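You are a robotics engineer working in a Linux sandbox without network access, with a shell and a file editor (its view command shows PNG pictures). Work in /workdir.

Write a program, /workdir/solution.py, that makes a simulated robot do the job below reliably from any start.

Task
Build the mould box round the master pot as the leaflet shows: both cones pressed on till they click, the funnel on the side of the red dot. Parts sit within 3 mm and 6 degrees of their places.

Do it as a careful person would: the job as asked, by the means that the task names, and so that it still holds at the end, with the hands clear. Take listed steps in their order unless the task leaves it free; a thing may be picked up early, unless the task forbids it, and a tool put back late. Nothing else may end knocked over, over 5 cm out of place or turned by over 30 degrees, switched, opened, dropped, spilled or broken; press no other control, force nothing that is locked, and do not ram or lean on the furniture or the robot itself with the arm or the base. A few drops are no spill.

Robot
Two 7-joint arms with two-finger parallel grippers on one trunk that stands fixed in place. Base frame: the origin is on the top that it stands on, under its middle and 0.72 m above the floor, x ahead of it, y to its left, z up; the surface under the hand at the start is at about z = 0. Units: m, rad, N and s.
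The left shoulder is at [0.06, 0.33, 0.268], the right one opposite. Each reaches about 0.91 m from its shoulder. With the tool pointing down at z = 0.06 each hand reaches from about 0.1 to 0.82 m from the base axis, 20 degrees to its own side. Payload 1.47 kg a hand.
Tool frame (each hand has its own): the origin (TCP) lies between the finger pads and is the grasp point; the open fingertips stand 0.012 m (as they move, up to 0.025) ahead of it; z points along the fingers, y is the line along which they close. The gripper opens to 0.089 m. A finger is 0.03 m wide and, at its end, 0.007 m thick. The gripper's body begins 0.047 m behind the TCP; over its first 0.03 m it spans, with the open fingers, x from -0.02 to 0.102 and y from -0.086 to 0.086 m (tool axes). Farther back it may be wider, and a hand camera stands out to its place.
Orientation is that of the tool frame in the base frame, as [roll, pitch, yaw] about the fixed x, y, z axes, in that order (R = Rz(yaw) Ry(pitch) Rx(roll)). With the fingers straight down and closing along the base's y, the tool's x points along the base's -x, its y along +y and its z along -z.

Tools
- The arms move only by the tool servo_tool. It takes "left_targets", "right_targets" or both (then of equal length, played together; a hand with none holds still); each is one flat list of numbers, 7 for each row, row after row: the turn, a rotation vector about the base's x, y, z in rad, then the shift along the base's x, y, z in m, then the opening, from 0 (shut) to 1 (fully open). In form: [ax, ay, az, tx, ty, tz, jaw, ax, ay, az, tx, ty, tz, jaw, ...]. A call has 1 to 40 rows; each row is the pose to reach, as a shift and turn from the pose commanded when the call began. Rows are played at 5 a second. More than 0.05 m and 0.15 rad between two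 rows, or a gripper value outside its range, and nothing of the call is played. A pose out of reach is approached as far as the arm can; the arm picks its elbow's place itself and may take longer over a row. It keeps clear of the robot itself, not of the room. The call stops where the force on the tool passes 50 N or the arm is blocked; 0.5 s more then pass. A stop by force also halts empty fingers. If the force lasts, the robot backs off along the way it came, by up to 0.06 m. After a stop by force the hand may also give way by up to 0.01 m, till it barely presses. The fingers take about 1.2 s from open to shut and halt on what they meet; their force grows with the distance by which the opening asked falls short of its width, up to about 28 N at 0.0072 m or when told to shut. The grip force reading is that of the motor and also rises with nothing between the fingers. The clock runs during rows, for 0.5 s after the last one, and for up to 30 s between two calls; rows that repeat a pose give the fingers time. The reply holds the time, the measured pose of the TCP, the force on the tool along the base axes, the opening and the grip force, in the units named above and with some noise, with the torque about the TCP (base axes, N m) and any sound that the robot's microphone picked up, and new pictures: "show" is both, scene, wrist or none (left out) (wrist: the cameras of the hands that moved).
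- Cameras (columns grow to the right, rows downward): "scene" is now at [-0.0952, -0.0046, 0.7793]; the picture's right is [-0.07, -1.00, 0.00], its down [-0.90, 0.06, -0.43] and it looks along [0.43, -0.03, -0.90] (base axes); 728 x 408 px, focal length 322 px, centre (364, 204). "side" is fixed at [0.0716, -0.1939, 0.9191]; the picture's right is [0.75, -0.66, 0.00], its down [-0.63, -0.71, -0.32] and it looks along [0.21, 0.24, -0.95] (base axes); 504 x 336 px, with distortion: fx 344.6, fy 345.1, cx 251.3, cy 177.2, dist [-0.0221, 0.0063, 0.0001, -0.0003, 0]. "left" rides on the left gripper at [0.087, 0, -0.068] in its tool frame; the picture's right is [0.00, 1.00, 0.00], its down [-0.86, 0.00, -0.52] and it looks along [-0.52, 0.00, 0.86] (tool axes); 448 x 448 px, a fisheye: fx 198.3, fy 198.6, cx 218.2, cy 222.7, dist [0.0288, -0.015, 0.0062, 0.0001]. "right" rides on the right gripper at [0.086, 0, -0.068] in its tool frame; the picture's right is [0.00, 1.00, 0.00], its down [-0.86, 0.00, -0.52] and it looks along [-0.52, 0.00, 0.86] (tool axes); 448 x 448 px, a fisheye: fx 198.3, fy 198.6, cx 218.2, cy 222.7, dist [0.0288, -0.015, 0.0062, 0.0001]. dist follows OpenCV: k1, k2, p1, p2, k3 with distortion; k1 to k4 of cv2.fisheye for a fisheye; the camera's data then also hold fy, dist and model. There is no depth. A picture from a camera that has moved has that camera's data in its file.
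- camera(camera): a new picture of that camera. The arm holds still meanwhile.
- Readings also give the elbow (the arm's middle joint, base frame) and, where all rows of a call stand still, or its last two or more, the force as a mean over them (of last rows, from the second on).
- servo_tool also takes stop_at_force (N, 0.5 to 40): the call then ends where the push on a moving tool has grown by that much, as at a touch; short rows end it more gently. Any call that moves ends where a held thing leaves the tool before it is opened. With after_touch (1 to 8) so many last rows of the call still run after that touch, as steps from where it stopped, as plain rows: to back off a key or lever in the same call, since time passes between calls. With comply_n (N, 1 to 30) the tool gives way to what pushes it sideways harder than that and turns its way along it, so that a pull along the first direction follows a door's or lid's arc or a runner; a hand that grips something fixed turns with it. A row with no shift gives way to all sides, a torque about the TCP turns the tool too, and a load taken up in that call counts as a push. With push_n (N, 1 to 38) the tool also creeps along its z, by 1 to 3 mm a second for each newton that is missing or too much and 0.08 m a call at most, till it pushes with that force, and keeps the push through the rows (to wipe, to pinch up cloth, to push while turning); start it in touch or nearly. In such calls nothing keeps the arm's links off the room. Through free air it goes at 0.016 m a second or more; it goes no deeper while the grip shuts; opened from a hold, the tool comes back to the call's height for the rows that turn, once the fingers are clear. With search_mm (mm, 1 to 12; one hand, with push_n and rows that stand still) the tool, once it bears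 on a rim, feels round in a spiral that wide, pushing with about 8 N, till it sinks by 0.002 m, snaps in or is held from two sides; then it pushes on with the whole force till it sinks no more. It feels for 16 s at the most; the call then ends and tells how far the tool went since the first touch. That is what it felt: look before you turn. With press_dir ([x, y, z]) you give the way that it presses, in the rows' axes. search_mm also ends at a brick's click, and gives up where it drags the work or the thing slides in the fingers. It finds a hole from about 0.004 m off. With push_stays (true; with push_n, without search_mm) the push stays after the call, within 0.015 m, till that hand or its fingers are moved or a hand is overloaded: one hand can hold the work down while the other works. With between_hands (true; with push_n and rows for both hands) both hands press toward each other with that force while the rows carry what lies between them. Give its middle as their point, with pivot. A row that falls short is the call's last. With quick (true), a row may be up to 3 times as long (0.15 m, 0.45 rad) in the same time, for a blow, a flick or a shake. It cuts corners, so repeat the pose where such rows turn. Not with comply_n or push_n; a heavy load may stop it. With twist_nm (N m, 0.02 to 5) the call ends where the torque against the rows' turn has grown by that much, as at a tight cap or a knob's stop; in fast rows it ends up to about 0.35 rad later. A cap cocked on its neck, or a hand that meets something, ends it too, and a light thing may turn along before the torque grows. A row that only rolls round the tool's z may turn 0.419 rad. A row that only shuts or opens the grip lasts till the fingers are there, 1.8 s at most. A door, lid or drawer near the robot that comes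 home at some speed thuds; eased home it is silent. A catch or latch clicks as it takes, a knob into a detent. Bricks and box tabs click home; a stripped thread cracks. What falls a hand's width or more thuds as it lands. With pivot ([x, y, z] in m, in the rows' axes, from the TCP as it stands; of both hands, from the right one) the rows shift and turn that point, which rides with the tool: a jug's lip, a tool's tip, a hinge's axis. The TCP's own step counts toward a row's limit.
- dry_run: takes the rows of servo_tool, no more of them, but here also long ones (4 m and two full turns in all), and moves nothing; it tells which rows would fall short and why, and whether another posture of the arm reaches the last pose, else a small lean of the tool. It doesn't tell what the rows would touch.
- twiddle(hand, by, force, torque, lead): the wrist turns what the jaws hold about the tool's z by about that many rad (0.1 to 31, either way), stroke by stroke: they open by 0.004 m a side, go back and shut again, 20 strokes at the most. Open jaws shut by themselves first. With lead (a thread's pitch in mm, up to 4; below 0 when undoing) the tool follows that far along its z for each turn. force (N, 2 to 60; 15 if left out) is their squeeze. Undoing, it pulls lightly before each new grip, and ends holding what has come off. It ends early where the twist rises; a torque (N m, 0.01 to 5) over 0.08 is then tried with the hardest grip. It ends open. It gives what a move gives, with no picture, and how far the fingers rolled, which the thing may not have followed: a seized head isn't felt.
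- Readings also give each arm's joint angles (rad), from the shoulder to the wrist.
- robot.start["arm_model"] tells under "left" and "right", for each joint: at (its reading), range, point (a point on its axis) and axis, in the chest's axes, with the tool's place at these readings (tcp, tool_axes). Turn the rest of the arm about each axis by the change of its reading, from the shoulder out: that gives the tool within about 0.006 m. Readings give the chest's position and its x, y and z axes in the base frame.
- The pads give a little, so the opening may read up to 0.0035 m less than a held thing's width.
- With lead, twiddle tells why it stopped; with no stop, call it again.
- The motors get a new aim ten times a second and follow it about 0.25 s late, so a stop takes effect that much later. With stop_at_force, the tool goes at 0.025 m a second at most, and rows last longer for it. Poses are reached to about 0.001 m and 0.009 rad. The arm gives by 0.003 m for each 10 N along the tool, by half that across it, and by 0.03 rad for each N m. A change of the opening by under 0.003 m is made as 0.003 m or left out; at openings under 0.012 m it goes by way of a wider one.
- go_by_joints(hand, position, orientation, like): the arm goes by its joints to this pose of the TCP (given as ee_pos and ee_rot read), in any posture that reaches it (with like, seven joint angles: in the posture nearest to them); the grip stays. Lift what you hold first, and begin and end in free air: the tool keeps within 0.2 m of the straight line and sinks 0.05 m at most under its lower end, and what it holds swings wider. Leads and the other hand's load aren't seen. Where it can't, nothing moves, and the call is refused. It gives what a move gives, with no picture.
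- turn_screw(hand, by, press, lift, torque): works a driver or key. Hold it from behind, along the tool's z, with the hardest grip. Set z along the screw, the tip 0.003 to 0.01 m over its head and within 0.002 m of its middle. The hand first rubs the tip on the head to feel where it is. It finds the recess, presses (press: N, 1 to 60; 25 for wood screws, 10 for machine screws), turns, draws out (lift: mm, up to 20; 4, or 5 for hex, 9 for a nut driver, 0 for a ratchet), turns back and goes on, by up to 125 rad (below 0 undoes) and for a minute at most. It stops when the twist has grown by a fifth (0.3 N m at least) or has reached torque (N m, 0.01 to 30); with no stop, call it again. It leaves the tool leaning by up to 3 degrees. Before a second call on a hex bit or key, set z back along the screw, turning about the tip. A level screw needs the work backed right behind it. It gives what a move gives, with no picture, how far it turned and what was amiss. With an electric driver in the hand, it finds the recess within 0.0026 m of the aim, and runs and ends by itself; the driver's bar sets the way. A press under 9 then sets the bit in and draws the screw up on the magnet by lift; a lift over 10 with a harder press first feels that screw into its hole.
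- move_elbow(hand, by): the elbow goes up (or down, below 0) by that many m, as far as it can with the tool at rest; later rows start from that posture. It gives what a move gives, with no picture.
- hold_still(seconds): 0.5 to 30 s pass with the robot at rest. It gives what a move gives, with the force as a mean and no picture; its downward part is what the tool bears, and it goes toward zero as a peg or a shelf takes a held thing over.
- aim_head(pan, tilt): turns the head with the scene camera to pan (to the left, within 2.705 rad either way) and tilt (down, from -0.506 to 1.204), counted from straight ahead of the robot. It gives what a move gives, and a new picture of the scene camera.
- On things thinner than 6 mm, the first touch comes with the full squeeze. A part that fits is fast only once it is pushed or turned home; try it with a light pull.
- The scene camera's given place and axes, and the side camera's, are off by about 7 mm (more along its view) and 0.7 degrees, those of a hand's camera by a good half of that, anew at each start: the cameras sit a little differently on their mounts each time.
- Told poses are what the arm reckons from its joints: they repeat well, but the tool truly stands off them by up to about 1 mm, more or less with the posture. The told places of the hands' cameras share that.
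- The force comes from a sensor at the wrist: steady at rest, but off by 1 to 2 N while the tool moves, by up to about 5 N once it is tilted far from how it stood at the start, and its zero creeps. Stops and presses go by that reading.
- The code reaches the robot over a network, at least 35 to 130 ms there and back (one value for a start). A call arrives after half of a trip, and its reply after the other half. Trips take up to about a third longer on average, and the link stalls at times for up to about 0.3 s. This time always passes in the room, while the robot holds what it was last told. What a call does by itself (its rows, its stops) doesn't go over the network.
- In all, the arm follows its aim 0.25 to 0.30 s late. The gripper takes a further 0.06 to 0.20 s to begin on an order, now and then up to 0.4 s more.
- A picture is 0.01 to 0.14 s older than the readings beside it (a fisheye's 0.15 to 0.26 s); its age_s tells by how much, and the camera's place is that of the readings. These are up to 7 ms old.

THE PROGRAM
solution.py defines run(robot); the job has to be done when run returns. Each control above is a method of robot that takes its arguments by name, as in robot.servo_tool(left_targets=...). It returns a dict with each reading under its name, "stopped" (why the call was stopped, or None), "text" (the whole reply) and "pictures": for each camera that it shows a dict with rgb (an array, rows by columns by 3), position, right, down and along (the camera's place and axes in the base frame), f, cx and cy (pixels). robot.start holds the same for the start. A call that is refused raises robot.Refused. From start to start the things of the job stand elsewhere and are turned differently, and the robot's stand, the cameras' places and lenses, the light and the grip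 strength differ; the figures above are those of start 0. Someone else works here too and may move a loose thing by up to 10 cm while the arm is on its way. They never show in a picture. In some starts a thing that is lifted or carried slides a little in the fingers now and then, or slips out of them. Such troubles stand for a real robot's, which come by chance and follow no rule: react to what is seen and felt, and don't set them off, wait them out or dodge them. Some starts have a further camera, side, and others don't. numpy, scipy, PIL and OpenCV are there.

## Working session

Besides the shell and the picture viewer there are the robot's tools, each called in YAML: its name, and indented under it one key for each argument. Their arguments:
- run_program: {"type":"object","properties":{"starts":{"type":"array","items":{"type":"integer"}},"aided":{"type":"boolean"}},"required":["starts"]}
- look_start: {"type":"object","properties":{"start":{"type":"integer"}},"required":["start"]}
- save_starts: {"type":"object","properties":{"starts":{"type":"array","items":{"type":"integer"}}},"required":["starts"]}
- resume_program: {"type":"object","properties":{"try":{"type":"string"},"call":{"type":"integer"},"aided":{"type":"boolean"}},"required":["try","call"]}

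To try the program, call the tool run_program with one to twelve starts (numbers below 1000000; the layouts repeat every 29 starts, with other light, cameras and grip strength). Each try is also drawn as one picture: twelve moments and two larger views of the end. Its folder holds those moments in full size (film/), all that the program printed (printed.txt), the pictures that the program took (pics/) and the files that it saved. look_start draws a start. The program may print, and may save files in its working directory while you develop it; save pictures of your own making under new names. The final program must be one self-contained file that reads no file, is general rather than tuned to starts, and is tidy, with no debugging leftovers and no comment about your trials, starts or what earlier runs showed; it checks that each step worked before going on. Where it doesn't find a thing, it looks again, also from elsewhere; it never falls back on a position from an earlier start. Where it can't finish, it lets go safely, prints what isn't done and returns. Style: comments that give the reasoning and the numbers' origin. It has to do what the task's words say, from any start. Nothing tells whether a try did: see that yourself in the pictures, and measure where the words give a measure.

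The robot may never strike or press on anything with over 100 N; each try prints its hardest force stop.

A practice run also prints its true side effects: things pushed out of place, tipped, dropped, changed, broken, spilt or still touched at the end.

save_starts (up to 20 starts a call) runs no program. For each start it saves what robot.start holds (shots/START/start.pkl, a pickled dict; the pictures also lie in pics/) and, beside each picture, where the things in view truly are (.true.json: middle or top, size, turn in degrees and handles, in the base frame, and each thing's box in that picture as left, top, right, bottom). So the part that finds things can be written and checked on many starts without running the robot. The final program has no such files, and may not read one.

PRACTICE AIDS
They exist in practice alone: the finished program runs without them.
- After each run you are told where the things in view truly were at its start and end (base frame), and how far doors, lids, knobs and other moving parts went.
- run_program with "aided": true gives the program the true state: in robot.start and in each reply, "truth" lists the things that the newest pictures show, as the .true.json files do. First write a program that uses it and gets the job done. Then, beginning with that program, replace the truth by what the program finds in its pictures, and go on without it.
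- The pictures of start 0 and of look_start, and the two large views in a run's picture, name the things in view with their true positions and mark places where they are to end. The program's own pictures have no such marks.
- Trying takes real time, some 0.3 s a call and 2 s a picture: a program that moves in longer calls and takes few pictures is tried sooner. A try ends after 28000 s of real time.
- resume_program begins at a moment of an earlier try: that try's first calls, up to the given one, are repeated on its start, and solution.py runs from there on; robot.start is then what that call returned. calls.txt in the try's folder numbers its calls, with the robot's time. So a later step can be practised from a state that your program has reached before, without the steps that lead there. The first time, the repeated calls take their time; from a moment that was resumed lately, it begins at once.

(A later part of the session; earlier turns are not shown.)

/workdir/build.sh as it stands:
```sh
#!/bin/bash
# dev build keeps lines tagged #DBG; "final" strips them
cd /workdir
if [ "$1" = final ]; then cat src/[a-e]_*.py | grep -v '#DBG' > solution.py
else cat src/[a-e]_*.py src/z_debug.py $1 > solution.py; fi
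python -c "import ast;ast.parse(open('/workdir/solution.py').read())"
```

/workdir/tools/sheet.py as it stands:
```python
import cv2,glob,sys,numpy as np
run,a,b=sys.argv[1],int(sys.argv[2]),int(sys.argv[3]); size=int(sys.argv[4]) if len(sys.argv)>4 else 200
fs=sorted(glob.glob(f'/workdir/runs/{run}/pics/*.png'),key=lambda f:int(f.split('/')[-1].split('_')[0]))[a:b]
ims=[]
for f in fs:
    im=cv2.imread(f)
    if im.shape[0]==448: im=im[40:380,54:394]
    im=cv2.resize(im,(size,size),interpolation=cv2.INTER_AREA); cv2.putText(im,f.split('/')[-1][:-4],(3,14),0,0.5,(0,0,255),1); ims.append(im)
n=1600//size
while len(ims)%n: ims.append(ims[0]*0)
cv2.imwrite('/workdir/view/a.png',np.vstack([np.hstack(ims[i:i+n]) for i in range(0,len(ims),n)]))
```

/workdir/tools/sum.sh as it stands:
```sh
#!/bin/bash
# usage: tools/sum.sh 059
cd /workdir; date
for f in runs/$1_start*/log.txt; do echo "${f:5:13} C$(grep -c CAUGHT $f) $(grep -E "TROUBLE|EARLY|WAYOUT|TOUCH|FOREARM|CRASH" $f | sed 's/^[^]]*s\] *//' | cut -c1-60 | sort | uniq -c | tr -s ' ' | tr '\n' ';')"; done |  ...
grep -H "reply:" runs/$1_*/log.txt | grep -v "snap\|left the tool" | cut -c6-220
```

run_program:
  starts: [224,253,282,311,340,369,221,250,279,226,255,284]
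  aided: true

```text
start 224: the program ran to its end; ended at 1170 s after 854 calls; force stops 0; side effects: none; picture: runs/067_start224/film.png
truly, at the start (base frame, m): master pot middle [0.428, 0.037, 0.024], turned -35.0 degrees; long wall middle [0.207, 0.215, 0.046], turned -90.0 degrees; short wall middle [0.317, 0.215, 0.046], turned -90.0 degrees; long wall middle [0.262, 0.215, 0.046], turned -90.0 degrees; short wall middle [0.372, 0.215, 0.046], turned -90.0 degrees; pouring bridge middle [0.168, -0.322, 0.012], turned -90.0 degrees; weight pin middle [0.115, 0.032, 0.01], turned -46.0 degrees; small funnel middle [0.177, -0.167, 0.021], turned 4.0 degrees; register cone middle [0.153, 0.18, 0.007], turned 146.0 degrees; register cone middle [0.446, -0.047, 0.007], turned 152.0 degrees; mould box leaflet middle [0.58, 0.009, 0.128], turned -90.0 degrees
truly, at the end (base frame, m): master pot middle [0.288, 0.0, 0.04], turned -49.0 degrees; long wall middle [0.243, 0.0, 0.046], turned -90.0 degrees; short wall middle [0.287, -0.053, 0.046], turned 180.0 degrees; long wall middle [0.331, 0.0, 0.046], turned -90.0 degrees; short wall middle [0.287, 0.053, 0.046], turned 180.0 degrees; pouring bridge middle [0.288, 0.0, 0.084], turned -90.0 degrees; weight pin middle [0.288, -0.001, 0.094], turned -127.0 degrees; small funnel middle [0.287, -0.037, 0.104], turned 9.0 degrees; register cone middle [0.26, 0.036, 0.026], turned -105.0 degrees; register cone middle [0.314, -0.036, 0.026], turned -46.0 degrees; spiral plate middle [0.246, -0.898, 0.013], turned -100.0 degrees
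The mould box is built.
finished, real 1763s

start 253: the program ran to its end; ended at 801 s after 564 calls; force stops 0; side effects: none; picture: runs/067_start253/film.png
truly, at the start (base frame, m): master pot middle [0.428, 0.037, 0.024], turned -35.0 degrees; long wall middle [0.207, 0.215, 0.046], turned -90.0 degrees; short wall middle [0.317, 0.215, 0.046], turned -90.0 degrees; long wall middle [0.262, 0.215, 0.046], turned -90.0 degrees; short wall middle [0.372, 0.215, 0.046], turned -90.0 degrees; pouring bridge middle [0.168, -0.322, 0.012], turned -90.0 degrees; weight pin middle [0.115, 0.032, 0.01], turned -46.0 degrees; small funnel middle [0.177, -0.167, 0.021], turned 4.0 degrees; register cone middle [0.153, 0.18, 0.007], turned 146.0 degrees; register cone middle [0.446, -0.047, 0.007], turned 152.0 degrees; mould box leaflet middle [0.58, 0.01, 0.128], turned -90.0 degrees
truly, at the end (base frame, m): master pot middle [0.287, 0.001, 0.04], turned -33.0 degrees; long wall middle [0.243, 0.0, 0.046], turned -90.0 degrees; short wall middle [0.287, -0.053, 0.046], turned 180.0 degrees; long wall middle [0.331, 0.0, 0.046], turned -90.0 degrees; short wall middle [0.287, 0.053, 0.046], turned 180.0 degrees; pouring bridge middle [0.288, 0.001, 0.084], turned -90.0 degrees; weight pin middle [0.288, 0.0, 0.094], turned -127.0 degrees; small funnel middle [0.287, -0.035, 0.104], turned -2.0 degrees; register cone middle [0.26, 0.036, 0.026], turned -42.0 degrees; register cone middle [0.314, -0.036, 0.026], turned 149.0 degrees; spiral plate middle [0.246, -0.898, 0.013], turned -100.0 degrees
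The mould box is built.
finished, real 1088s

start 282: the program ran to its end; ended at 720 s after 558 calls; force stops 0; side effects: none; picture: runs/067_start282/film.png
truly, at the start (base frame, m): master pot middle [0.428, 0.037, 0.024], turned -35.0 degrees; long wall middle [0.207, 0.215, 0.046], turned -90.0 degrees; short wall middle [0.317, 0.215, 0.046], turned -90.0 degrees; long wall middle [0.262, 0.215, 0.046], turned -90.0 degrees; short wall middle [0.372, 0.215, 0.046], turned -90.0 degrees; pouring bridge middle [0.168, -0.322, 0.012], turned -90.0 degrees; weight pin middle [0.115, 0.032, 0.01], turned -46.0 degrees; small funnel middle [0.177, -0.167, 0.021], turned 4.0 degrees; register cone middle [0.153, 0.18, 0.007], turned 146.0 degrees; register cone middle [0.446, -0.047, 0.007], turned 152.0 degrees; mould box leaflet middle [0.58, 0.009, 0.128], turned -90.0 degrees
truly, at the end (base frame, m): master pot middle [0.287, 0.0, 0.04], turned -24.0 degrees; long wall middle [0.243, 0.0, 0.046], turned -90.0 degrees; short wall middle [0.287, -0.053, 0.046], turned 180.0 degrees; long wall middle [0.331, 0.0, 0.046], turned -90.0 degrees; short wall middle [0.287, 0.053, 0.046], turned 180.0 degrees; pouring bridge middle [0.287, 0.001, 0.084], turned -90.0 degrees; weight pin middle [0.288, 0.0, 0.094], turned -126.0 degrees; small funnel middle [0.287, -0.035, 0.104], turned 3.0 degrees; register cone middle [0.26, 0.036, 0.026], turned -62.0 degrees; register cone middle [0.314, -0.036, 0.026], turned -45.0 degrees; spiral plate middle [0.246, -0.898, 0.013], turned -100.0 degrees
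The mould box is built.
finished, real 1002s

start 311: the program ran to its end; ended at 1236 s after 941 calls; force stops 0; side effects: none; picture: runs/067_start311/film.png
truly, at the start (base frame, m): master pot middle [0.428, 0.037, 0.024], turned -35.0 degrees; long wall middle [0.207, 0.215, 0.046], turned -90.0 degrees; short wall middle [0.317, 0.215, 0.046], turned -90.0 degrees; long wall middle [0.262, 0.215, 0.046], turned -90.0 degrees; short wall middle [0.372, 0.215, 0.046], turned -90.0 degrees; pouring bridge middle [0.168, -0.322, 0.012], turned -90.0 degrees; weight pin middle [0.115, 0.032, 0.01], turned -46.0 degrees; small funnel middle [0.177, -0.167, 0.021], turned 4.0 degrees; register cone middle [0.153, 0.18, 0.007], turned 146.0 degrees; register cone middle [0.446, -0.047, 0.007], turned 152.0 degrees; mould box leaflet middle [0.58, 0.01, 0.128], turned -90.0 degrees
truly, at the end (base frame, m): master pot middle [0.286, 0.0, 0.04], turned -30.0 degrees; long wall middle [0.243, 0.0, 0.046], turned -90.0 degrees; short wall middle [0.287, -0.053, 0.046], turned -180.0 degrees; long wall middle [0.331, 0.0, 0.046], turned -90.0 degrees; short wall middle [0.287, 0.053, 0.046], turned -180.0 degrees; pouring bridge middle [0.288, 0.0, 0.084], turned -90.0 degrees; weight pin middle [0.288, 0.0, 0.094], turned -36.0 degrees; small funnel middle [0.287, -0.036, 0.104], turned 35.0 degrees; register cone middle [0.26, 0.036, 0.026], turned -43.0 degrees; register cone middle [0.314, -0.036, 0.026], turned -18.0 degrees; spiral plate middle [0.246, -0.898, 0.013], turned -100.0 degrees
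The mould box is built.
finished, real 1885s

start 340: the program ran to its end; ended at 1032 s after 833 calls; force stops 0; side effects: none; picture: runs/067_start340/film.png
truly, at the start (base frame, m): master pot middle [0.428, 0.037, 0.024], turned -35.0 degrees; long wall middle [0.207, 0.215, 0.046], turned -90.0 degrees; short wall middle [0.317, 0.215, 0.046], turned -90.0 degrees; long wall middle [0.262, 0.215, 0.046], turned -90.0 degrees; short wall middle [0.372, 0.215, 0.046], turned -90.0 degrees; pouring bridge middle [0.168, -0.322, 0.012], turned -90.0 degrees; weight pin middle [0.115, 0.032, 0.01], turned -46.0 degrees; small funnel middle [0.177, -0.167, 0.021], turned 4.0 degrees; register cone middle [0.153, 0.18, 0.007], turned 146.0 degrees; register cone middle [0.446, -0.047, 0.007], turned 152.0 degrees; mould box leaflet middle [0.58, 0.01, 0.128], turned -90.0 degrees
truly, at the end (base frame, m): master pot middle [0.286, 0.0, 0.04], turned -26.0 degrees; long wall middle [0.243, 0.0, 0.046], turned -90.0 degrees; short wall middle [0.287, -0.053, 0.046], turned -180.0 degrees; long wall middle [0.331, 0.0, 0.046], turned -90.0 degrees; short wall middle [0.287, 0.053, 0.046], turned -180.0 degrees; pouring bridge middle [0.288, 0.001, 0.084], turned -90.0 degrees; weight pin middle [0.288, 0.001, 0.094], turned -35.0 degrees; small funnel middle [0.288, -0.036, 0.104], turned 36.0 degrees; register cone middle [0.26, 0.036, 0.026], turned -41.0 degrees; register cone middle [0.314, -0.036, 0.026], turned -53.0 degrees; spiral plate middle [0.246, -0.898, 0.013], turned -100.0 degrees
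The mould box is built.
finished, real 1571s

start 369: the program ran to its end; ended at 825 s after 606 calls; force stops 0; side effects: none; picture: runs/067_start369/film.png
truly, at the start (base frame, m): master pot middle [0.428, 0.037, 0.024], turned -35.0 degrees; long wall middle [0.207, 0.215, 0.046], turned -90.0 degrees; short wall middle [0.317, 0.215, 0.046], turned -90.0 degrees; long wall middle [0.262, 0.215, 0.046], turned -90.0 degrees; short wall middle [0.372, 0.215, 0.046], turned -90.0 degrees; pouring bridge middle [0.168, -0.322, 0.012], turned -90.0 degrees; weight pin middle [0.115, 0.032, 0.01], turned -46.0 degrees; small funnel middle [0.177, -0.167, 0.021], turned 4.0 degrees; register cone middle [0.153, 0.18, 0.007], turned 146.0 degrees; register cone middle [0.446, -0.047, 0.007], turned 152.0 degrees; mould box leaflet middle [0.58, 0.01, 0.128], turned -90.0 degrees
truly, at the end (base frame, m): master pot middle [0.287, 0.001, 0.04], turned -28.0 degrees; long wall middle [0.243, 0.0, 0.046], turned -90.0 degrees; short wall middle [0.287, -0.053, 0.046], turned -180.0 degrees; long wall middle [0.331, 0.001, 0.046], turned -90.0 degrees; short wall middle [0.287, 0.053, 0.046], turned -180.0 degrees; pouring bridge middle [0.288, -0.001, 0.084], turned -90.0 degrees; weight pin middle [0.288, -0.001, 0.094], turned -126.0 degrees; small funnel middle [0.288, -0.036, 0.104], turned 2.0 degrees; register cone middle [0.26, 0.036, 0.026], turned -46.0 degrees; register cone middle [0.314, -0.036, 0.026], turned -48.0 degrees; spiral plate middle [0.246, -0.898, 0.013], turned -100.0 degrees
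The mould box is built.
finished, real 1199s

start 221: the program ran to its end; ended at 774 s after 564 calls; force stops 0; side effects: none; picture: runs/067_start221/film.png
truly, at the start (base frame, m): master pot middle [0.177, -0.315, 0.024], turned -86.0 degrees; long wall middle [0.157, 0.265, 0.046], turned -90.0 degrees; short wall middle [0.267, 0.265, 0.046], turned -90.0 degrees; long wall middle [0.212, 0.265, 0.046], turned -90.0 degrees; short wall middle [0.322, 0.265, 0.046], turned -90.0 degrees; pouring bridge middle [0.315, -0.211, 0.012], turned -122.0 degrees; weight pin middle [0.344, 0.06, 0.01], turned 57.0 degrees; small funnel middle [0.072, 0.081, 0.021], turned -9.0 degrees; register cone middle [0.094, 0.213, 0.007], turned 165.0 degrees; register cone middle [0.094, 0.013, 0.007], turned -163.0 degrees; mould box leaflet middle [0.531, 0.079, 0.128], turned -88.0 degrees
truly, at the end (base frame, m): master pot middle [0.236, 0.051, 0.04], turned 30.0 degrees; long wall middle [0.193, 0.05, 0.046], turned -90.0 degrees; short wall middle [0.237, -0.003, 0.046], turned -180.0 degrees; long wall middle [0.281, 0.051, 0.046], turned -90.0 degrees; short wall middle [0.237, 0.103, 0.046], turned -180.0 degrees; pouring bridge middle [0.237, 0.051, 0.084], turned -90.0 degrees; weight pin middle [0.237, 0.051, 0.094], turned 128.0 degrees; small funnel middle [0.237, 0.015, 0.104], turned 9.0 degrees; register cone middle [0.21, 0.086, 0.026], turned 129.0 degrees; register cone middle [0.264, 0.014, 0.026], turned -35.0 degrees; spiral plate middle [0.196, -0.848, 0.013], turned -100.0 degrees; votive lid middle [0.24, 0.87, 0.015], turned -70.0 degrees; votive candle middle [0.24, 0.97, 0.027], turned 90.0 degrees
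truly, parts that move: right window handle turns from 0 (shut) to 90 (open) degrees: 0 at the start, 0 to 0 on the way, 0 at the end
The mould box is built.
finished, real 1075s

start 250: the program ran to its end; ended at 328 s after 198 calls; force stops 0; side effects: none; picture: runs/067_start250/film.png
truly, at the start (base frame, m): master pot middle [0.177, -0.315, 0.024], turned -86.0 degrees; long wall middle [0.157, 0.265, 0.046], turned -90.0 degrees; short wall middle [0.267, 0.265, 0.046], turned -90.0 degrees; long wall middle [0.212, 0.265, 0.046], turned -90.0 degrees; short wall middle [0.322, 0.265, 0.046], turned -90.0 degrees; pouring bridge middle [0.314, -0.211, 0.012], turned -122.0 degrees; weight pin middle [0.344, 0.06, 0.01], turned 57.0 degrees; small funnel middle [0.072, 0.081, 0.021], turned -9.0 degrees; register cone middle [0.094, 0.213, 0.007], turned 165.0 degrees; register cone middle [0.094, 0.013, 0.007], turned -163.0 degrees; mould box leaflet middle [0.531, 0.079, 0.128], turned -88.0 degrees
truly, at the end (base frame, m): master pot middle [0.177, -0.315, 0.024], turned -86.0 degrees; long wall middle [0.157, 0.265, 0.046], turned -90.0 degrees; short wall middle [0.267, 0.265, 0.046], turned -90.0 degrees; long wall middle [0.212, 0.265, 0.046], turned -90.0 degrees; short wall middle [0.322, 0.265, 0.046], turned -90.0 degrees; pouring bridge middle [0.314, -0.211, 0.012], turned -122.0 degrees; weight pin middle [0.344, 0.06, 0.01], turned 57.0 degrees; small funnel middle [0.072, 0.081, 0.021], turned -9.0 degrees; register cone middle [0.264, 0.014, 0.026], turned -36.0 degrees; register cone middle [0.025, -0.058, 0.007], turned -127.0 degrees; spiral plate middle [0.196, -0.848, 0.013], turned -100.0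 degrees; votive lid middle [0.24, 0.87, 0.015], turned -70.0 degrees; votive candle middle [0.24, 0.97, 0.027], turned 90.0 degrees
Stopped at the second cone: no clear pose is in reach.
Not in place: the second cone, the pot, the first long wall, the second long wall, the first short wall, the second short wall, the bridge, the weight pin, the funnel.
finished, real 495s

start 279: the program ran to its end; ended at 768 s after 547 calls; force stops 0; side effects: none; picture: runs/067_start279/film.png
truly, at the start (base frame, m): master pot middle [0.177, -0.315, 0.024], turned -86.0 degrees; long wall middle [0.157, 0.265, 0.046], turned -90.0 degrees; short wall middle [0.267, 0.265, 0.046], turned -90.0 degrees; long wall middle [0.212, 0.265, 0.046], turned -90.0 degrees; short wall middle [0.322, 0.265, 0.046], turned -90.0 degrees; pouring bridge middle [0.315, -0.211, 0.012], turned -122.0 degrees; weight pin middle [0.344, 0.06, 0.01], turned 57.0 degrees; small funnel middle [0.072, 0.081, 0.021], turned -9.0 degrees; register cone middle [0.094, 0.213, 0.007], turned 165.0 degrees; register cone middle [0.094, 0.013, 0.007], turned -163.0 degrees; mould box leaflet middle [0.531, 0.079, 0.128], turned -88.0 degrees
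truly, at the end (base frame, m): master pot middle [0.236, 0.051, 0.04], turned 36.0 degrees; long wall middle [0.193, 0.05, 0.046], turned -90.0 degrees; short wall middle [0.237, -0.003, 0.046], turned -180.0 degrees; long wall middle [0.281, 0.05, 0.046], turned -90.0 degrees; short wall middle [0.237, 0.103, 0.046], turned -180.0 degrees; pouring bridge middle [0.238, 0.05, 0.084], turned -90.0 degrees; weight pin middle [0.238, 0.049, 0.094], turned 1.0 degrees; small funnel middle [0.237, 0.014, 0.104], turned 10.0 degrees; register cone middle [0.21, 0.086, 0.026], turned -25.0 degrees; register cone middle [0.264, 0.014, 0.026], turned -57.0 degrees; spiral plate middle [0.196, -0.848, 0.013], turned -100.0 degrees
The mould box is built.
finished, real 1076s

start 226: the program ran to its end; ended at 621 s after 470 calls; force stops 0; side effects: none; picture: runs/067_start226/film.png
truly, at the start (base frame, m): master pot middle [0.011, 0.108, 0.024], turned -166.0 degrees; long wall middle [0.157, 0.315, 0.046], turned -90.0 degrees; short wall middle [0.267, 0.315, 0.046], turned -90.0 degrees; long wall middle [0.212, 0.315, 0.046], turned -90.0 degrees; short wall middle [0.322, 0.315, 0.046], turned -90.0 degrees; pouring bridge middle [0.403, -0.134, 0.012], turned 50.0 degrees; weight pin middle [0.234, -0.046, 0.01], turned -55.0 degrees; small funnel middle [0.343, -0.243, 0.021], turned 148.0 degrees; register cone middle [0.332, -0.03, 0.007], turned 59.0 degrees; register cone middle [0.083, 0.224, 0.007], turned -74.0 degrees; mould box leaflet middle [0.477, 0.177, 0.128], turned -91.0 degrees
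truly, at the end (base frame, m): master pot middle [0.237, 0.101, 0.04], turned -149.0 degrees; long wall middle [0.193, 0.1, 0.046], turned -90.0 degrees; short wall middle [0.237, 0.047, 0.046], turned -180.0 degrees; long wall middle [0.281, 0.1, 0.046], turned -90.0 degrees; short wall middle [0.237, 0.153, 0.046], turned 0.0 degrees; pouring bridge middle [0.238, 0.1, 0.084], turned -90.0 degrees; weight pin middle [0.238, 0.1, 0.094], turned -36.0 degrees; small funnel middle [0.238, 0.064, 0.104], turned 153.0 degrees; register cone middle [0.264, 0.064, 0.026], turned -61.0 degrees; register cone middle [0.21, 0.136, 0.026], turned -58.0 degrees; spiral plate middle [0.196, -0.798, 0.013], turned -100.0 degrees; votive lid middle [0.24, 0.92, 0.015], turned -70.0 degrees
The mould box is built.
finished, real 906s

start 255: the program ran to its end; ended at 675 s after 539 calls; force stops 0; side effects: none; picture: runs/067_start255/film.png
truly, at the start (base frame, m): master pot middle [0.011, 0.108, 0.024], turned -166.0 degrees; long wall middle [0.157, 0.315, 0.046], turned -90.0 degrees; short wall middle [0.267, 0.315, 0.046], turned -90.0 degrees; long wall middle [0.212, 0.315, 0.046], turned -90.0 degrees; short wall middle [0.322, 0.315, 0.046], turned -90.0 degrees; pouring bridge middle [0.403, -0.134, 0.012], turned 50.0 degrees; weight pin middle [0.234, -0.046, 0.01], turned -55.0 degrees; small funnel middle [0.343, -0.244, 0.021], turned 148.0 degrees; register cone middle [0.332, -0.03, 0.007], turned 59.0 degrees; register cone middle [0.083, 0.224, 0.007], turned -74.0 degrees; mould box leaflet middle [0.477, 0.177, 0.128], turned -91.0 degrees
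truly, at the end (base frame, m): master pot middle [0.237, 0.1, 0.04], turned -166.0 degrees; long wall middle [0.193, 0.1, 0.046], turned -90.0 degrees; short wall middle [0.237, 0.047, 0.046], turned 180.0 degrees; long wall middle [0.281, 0.1, 0.046], turned -90.0 degrees; short wall middle [0.237, 0.153, 0.046], turned 0.0 degrees; pouring bridge middle [0.238, 0.1, 0.084], turned -90.0 degrees; weight pin middle [0.238, 0.1, 0.094], turned -30.0 degrees; small funnel middle [0.238, 0.064, 0.104], turned 161.0 degrees; register cone middle [0.264, 0.064, 0.026], turned -56.0 degrees; register cone middle [0.21, 0.136, 0.026], turned -50.0 degrees; spiral plate middle [0.196, -0.798, 0.013], turned -100.0 degrees
The mould box is built.
finished, real 1000s

start 284: the program ran to its end; ended at 642 s after 470 calls; force stops 0; side effects: none; picture: runs/067_start284/film.png
truly, at the start (base frame, m): master pot middle [0.011, 0.108, 0.024], turned -166.0 degrees; long wall middle [0.157, 0.315, 0.046], turned -90.0 degrees; short wall middle [0.267, 0.315, 0.046], turned -90.0 degrees; long wall middle [0.212, 0.315, 0.046], turned -90.0 degrees; short wall middle [0.322, 0.315, 0.046], turned -90.0 degrees; pouring bridge middle [0.403, -0.134, 0.012], turned 50.0 degrees; weight pin middle [0.234, -0.046, 0.01], turned -55.0 degrees; small funnel middle [0.343, -0.243, 0.021], turned 148.0 degrees; register cone middle [0.332, -0.03, 0.007], turned 59.0 degrees; register cone middle [0.083, 0.224, 0.007], turned -74.0 degrees; mould box leaflet middle [0.477, 0.177, 0.128], turned -91.0 degrees
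truly, at the end (base frame, m): master pot middle [0.237, 0.101, 0.04], turned -149.0 degrees; long wall middle [0.193, 0.1, 0.046], turned -90.0 degrees; short wall middle [0.237, 0.047, 0.046], turned -180.0 degrees; long wall middle [0.281, 0.1, 0.046], turned -90.0 degrees; short wall middle [0.237, 0.153, 0.046], turned -180.0 degrees; pouring bridge middle [0.237, 0.101, 0.084], turned -90.0 degrees; weight pin middle [0.237, 0.101, 0.094], turned -30.0 degrees; small funnel middle [0.237, 0.065, 0.104], turned 160.0 degrees; register cone middle [0.264, 0.064, 0.026], turned -62.0 degrees; register cone middle [0.21, 0.136, 0.026], turned -56.0 degrees; spiral plate middle [0.196, -0.798, 0.013], turned -100.0 degrees
The mould box is built.
finished, real 902s
```

```bash
cd /workdir && tools/sum.sh 067 | cut -c1-260; sed -n '/===== the second cone/,$p' runs/067_start250/log.txt | grep -v "dry:" | cut -c1-190 | head -70
```

```text
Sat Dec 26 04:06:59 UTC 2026
067_start221/ C1  2 TROUBLE it slipped; 1 WAYOUT [ 279 -257 86] h-150 t0; 1 WAYOUT [ 288 -208 155] h-150 t0;
067_start224/ C2  1 TROUBLE it slipped; 1 TROUBLE the fingers did not close on it; 1 TROUBLE the fingers touched something on the way to it; 1 WAYOUT [ 226 -210 104] h-120 t0; 1 WAYOUT [ 248 -166 158] h-120 t0; 1 WAYOUT [153 250 95] h-179 t30; 1 WAYOUT [182 20
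067_start226/ C2 
067_start250/ C0  12 TROUBLE no clear pose is in reach; 1 TROUBLE the fingers did not close on it;
067_start253/ C1  1 TROUBLE it slipped;
067_start255/ C5  1 TROUBLE misfit it would not go in;
067_start279/ C0  1 TROUBLE the fingers did not close on it;
067_start282/ C2  1 TROUBLE it is not seen in its place;
067_start284/ C0 
067_start311/ C1  1 TROUBLE it could not be made out; 3 TROUBLE it slipped; 1 TROUBLE the fingers did not close on it; 1 WAYOUT [ 226 -197 104] h-120 t0; 1 WAYOUT [ 249 -154 169] h-120 t0;
067_start340/ C4  1 TROUBLE it slipped; 1 WAYOUT [ 226 -204 104] h-120 t0; 1 WAYOUT [ 248 -159 168] h-120 t0;
067_start369/ C2  1 WAYOUT [ 225 -207 104] h-120 t-0; 1 WAYOUT [ 247 -163 152] h-120 t-0;
067_start221/log.txt:[235 344s]    reply: None {'left hand out of reach, approached as far as the arm can': 'row 15 (row 15: the arm would meet the other arm; short by 0.006 m and 0.0 rad)'}
067_start224/log.txt:[154 218s]    reply: None {'right hand out of reach, approached as far as the arm can': 'row 13 (row 13: the arm would meet the other arm; short by 0.005 m and 0.0 rad)'}
067_start224/log.txt:[169 263s]    reply: None {'left hand out of reach, approached as far as the arm can': "row 1 (row 1: the arm would meet the robot's body; short by 0.005 m and 0.0 rad)"}
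067_start224/log.txt:[188 299s]    reply: stopped in row 30 (left hand): the arm was blocked (arm near the other arm); the commanded pose is now the measured one {}
067_start224/log.txt:[194 307s]    reply: None {'right hand out of reach, approached as far as the arm can': 'row 1 (row 1: the arm would meet the other arm; short by 0.004 m and 0.0 rad)'}
067_start224/log.txt:[462 658s]    reply: None {'left hand out of reach, approached as far as the arm can': 'row 12 (row 12: the arm would meet the other arm; short by 0.006 m and 0.0 rad)'}
067_start311/log.txt:[693 870s]    reply: None {'left hand out of reach, approached as far as the arm can': 'row 14 (row 14: the arm would meet the other arm; short by 0.004 m and 0.0 rad)'}
067_start340/log.txt:[575 678s]    reply: None {'left hand out of reach, approached as far as the arm can': 'row 14 (row 14: the arm would meet the other arm; short by 0.004 m and 0.0 rad)'}
067_start369/log.txt:[351 446s]    reply: None {'left hand out of reach, approached as far as the arm can': 'row 11 (row 11: the arm would meet the other arm; short by 0.006 m and 0.0 rad)'}
067_start369/log.txt:[357 471s]    reply: stopped in row 29 (right hand): the arm was blocked (arm near the robot's body); the commanded pose is now the measured one {}
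[155 260s] ===== the second cone
[159 266s]    fit sure: x [-0.   0.  -0.   0.   0.  -1.2] swell -0.1 merit 0.81 n 36
[159 266s] map BRIDGE[ 315 -210] l0 y-123 g1 e[1 1 0] | CONE[ 26 -56] l95 y-66 g2 e[1 2 0] ; all: BCFHPP
[159 266s]    0 picks
[159 266s] no plan: refused 0
[159 266s]    0 picks
[159 266s] no plan: refused 0
[159 266s] TROUBLE no clear pose is in reach
[162 273s]    fit sure: x [-0.   0.  -0.   0.   0.  -1.8] swell -0.2 merit 0.88 n 37
[162 273s] map BRIDGE[ 315 -211] l0 y-122 g1 e[1 0 0] | CONE[ 25 -56] l95 y-66 g2 e[0 2 0] | HOLDER[ 211 -219] l0 y180 g1 ; all: BCHPP
[162 273s]    0 picks
[162 273s] no plan: refused 0
[162 273s]    0 picks
[162 273s] no plan: refused 0
[162 273s] TROUBLE no clear pose is in reach
[165 277s]    fit sure: x [-0.   0.  -0.   0.   0.  -1.9] swell -0.2 merit 0.89 n 37
[165 277s] map  ; all: BCHPP
[165 277s]    0 picks
[165 277s] no plan: refused 0
[165 277s]    0 picks
[165 277s] no plan: refused 0
[165 277s] TROUBLE no clear pose is in reach
[168 281s]    fit sure: x [ 0.  -0.  -0.   0.   0.  27.1] swell -0.2 merit 0.86 n 37
[168 281s] map BRIDGE[ 315 -211] l0 y-123 g1 e[1 0 0] | CONE[ 26 -56] l95 y-65 g2 e[1 2 0] ; all: BCHPP
[168 281s]    0 picks
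[168 281s] no plan: refused 0
[168 281s]    0 picks
[168 281s] no plan: refused 0
[168 281s] TROUBLE no clear pose is in reach
[171 284s]    fit sure: x [ -0.1  -0.   -0.    0.    0.  -29.1] swell -0.2 merit 0.88 n 37
[171 284s] map BRIDGE[ 315 -211] l0 y-122 g1 e[1 0 0] | CONE[ 26 -56] l95 y-66 g2 e[1 2 0] | HOLDER[ 212 -219] l0 y180 g1 ; all: BCHPP
[171 284s]    0 picks
[171 284s] no plan: refused 0
[171 284s]    0 picks
[171 284s] no plan: refused 0
[171 284s] TROUBLE no clear pose is in reach
[174 289s]    fit sure: x [ 0.  -0.  -0.   0.   0.  20.2] swell -0.2 merit 0.86 n 37
[174 289s] map CONE[ 25 -56] l95 y-66 g2 e[0 2 0] | HOLDER[ 211 -219] l0 y180 g1 ; all: BCHPP
[174 289s]    0 picks
[174 289s] no plan: refused 0
[174 289s]    0 picks
[174 289s] no plan: refused 0
[174 289s] TROUBLE no clear pose is in reach
[177 293s]    fit sure: x [ 0.  -0.  -0.   0.   0.  20.6] swell -0.2 merit 0.87 n 37
[177 293s] map BRIDGE[ 315 -210] l0 y-123 g1 e[1 1 0] | CONE[ 26 -56] l95 y-66 g2 e[1 2 0] | HOLDER[ 212 -219] l0 y180 g1 ; all: BCHPP
[177 293s]    0 picks
[177 293s] no plan: refused 0
[177 293s]    0 picks
[177 293s] no plan: refused 0
[177 293s] TROUBLE no clear pose is in reach
[180 297s]    fit sure: x [ -0.1  -0.   -0.    0.    0.  -34.3] swell -0.2 merit 0.88 n 37
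[180 297s] map CONE[ 25 -56] l95 y-66 g2 e[0 2 0] | HOLDER[ 211 -219] l0 y180 g1 ; all: BCHPP
[180 297s]    0 picks
[180 297s] no plan: refused 0
[180 297s]    0 picks
[180 297s] no plan: refused 0
[180 297s] TROUBLE no clear pose is in reach
[183 300s]    fit sure: x [ 0.  -0.  -0.  -0.  -0.  18.6] swell -0.2 merit 0.89 n 37
[183 300s] map CONE[ 26 -56] l95 y-66 g2 e[1 2 0] | HOLDER[ 212 -219] l0 y180 g1 ; all: BCHPP
[183 300s]    0 picks
[183 300s] no plan: refused 0
[183 300s]    0 picks
[183 300s] no plan: refused 0
[183 300s] TROUBLE no clear pose is in reach
[186 304s]    fit sure: x [-0.   0.  -0.   0.   0.  -0.8] swell -0.2 merit 0.90 n 37
[186 304s] map BRIDGE[ 315 -211] l0 y-122 g1 e[1 0 0] | CONE[ 25 -56] l95 y-66 g2 e[0 2 0] | HOLDER[ 211 -219] l0 y180 g1 ; all: BCHPP
[186 304s]    0 picks
[186 304s] no plan: refused 0
[186 304s]    0 picks
[186 304s] no plan: refused 0
```

```bash
cd /workdir && python tools/sheet.py 067_start250 17 41 266
```

```text
(no output)
```

View /workdir/view/a.png

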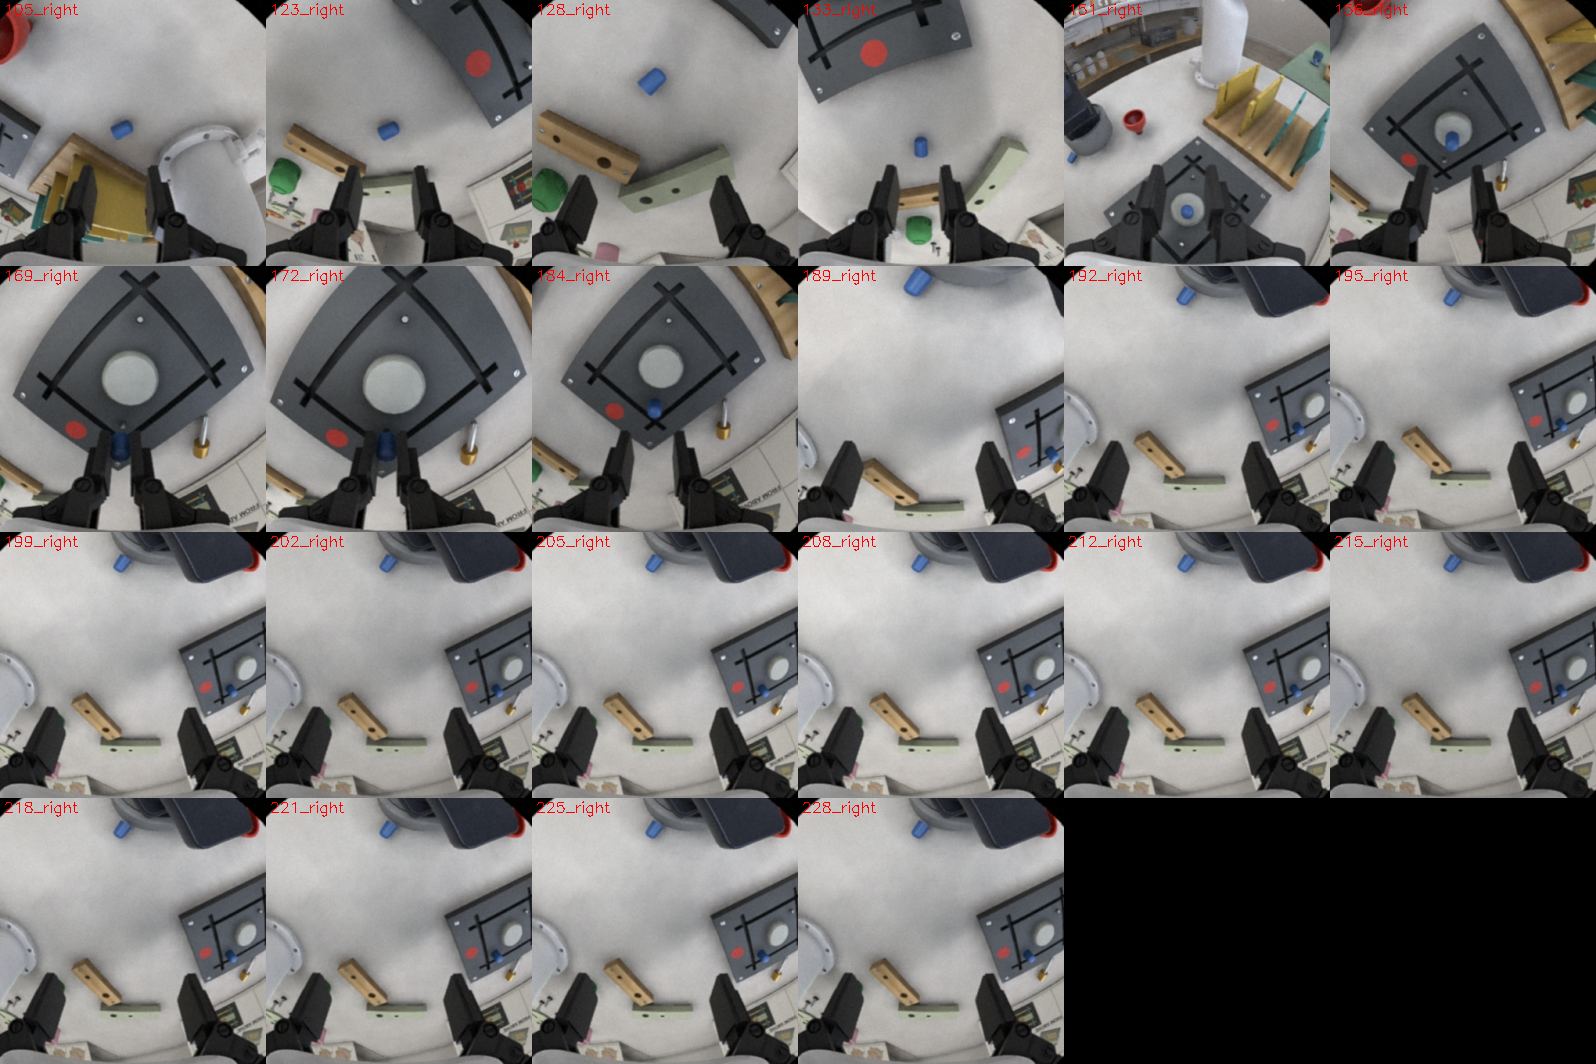

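```bash
cd /workdir && ./build.sh final && cmp solution.py final_v1.py && echo same && wc -l solution.py && ls runs | tail -3 && ls -d src*
```

```text
same
2367 solution.py
067_start311
067_start340
067_start369
src
src_v1
src_v2
src_v3
src_v4
src_v5
src_v6
src_v7
src_v8
src_v9
```

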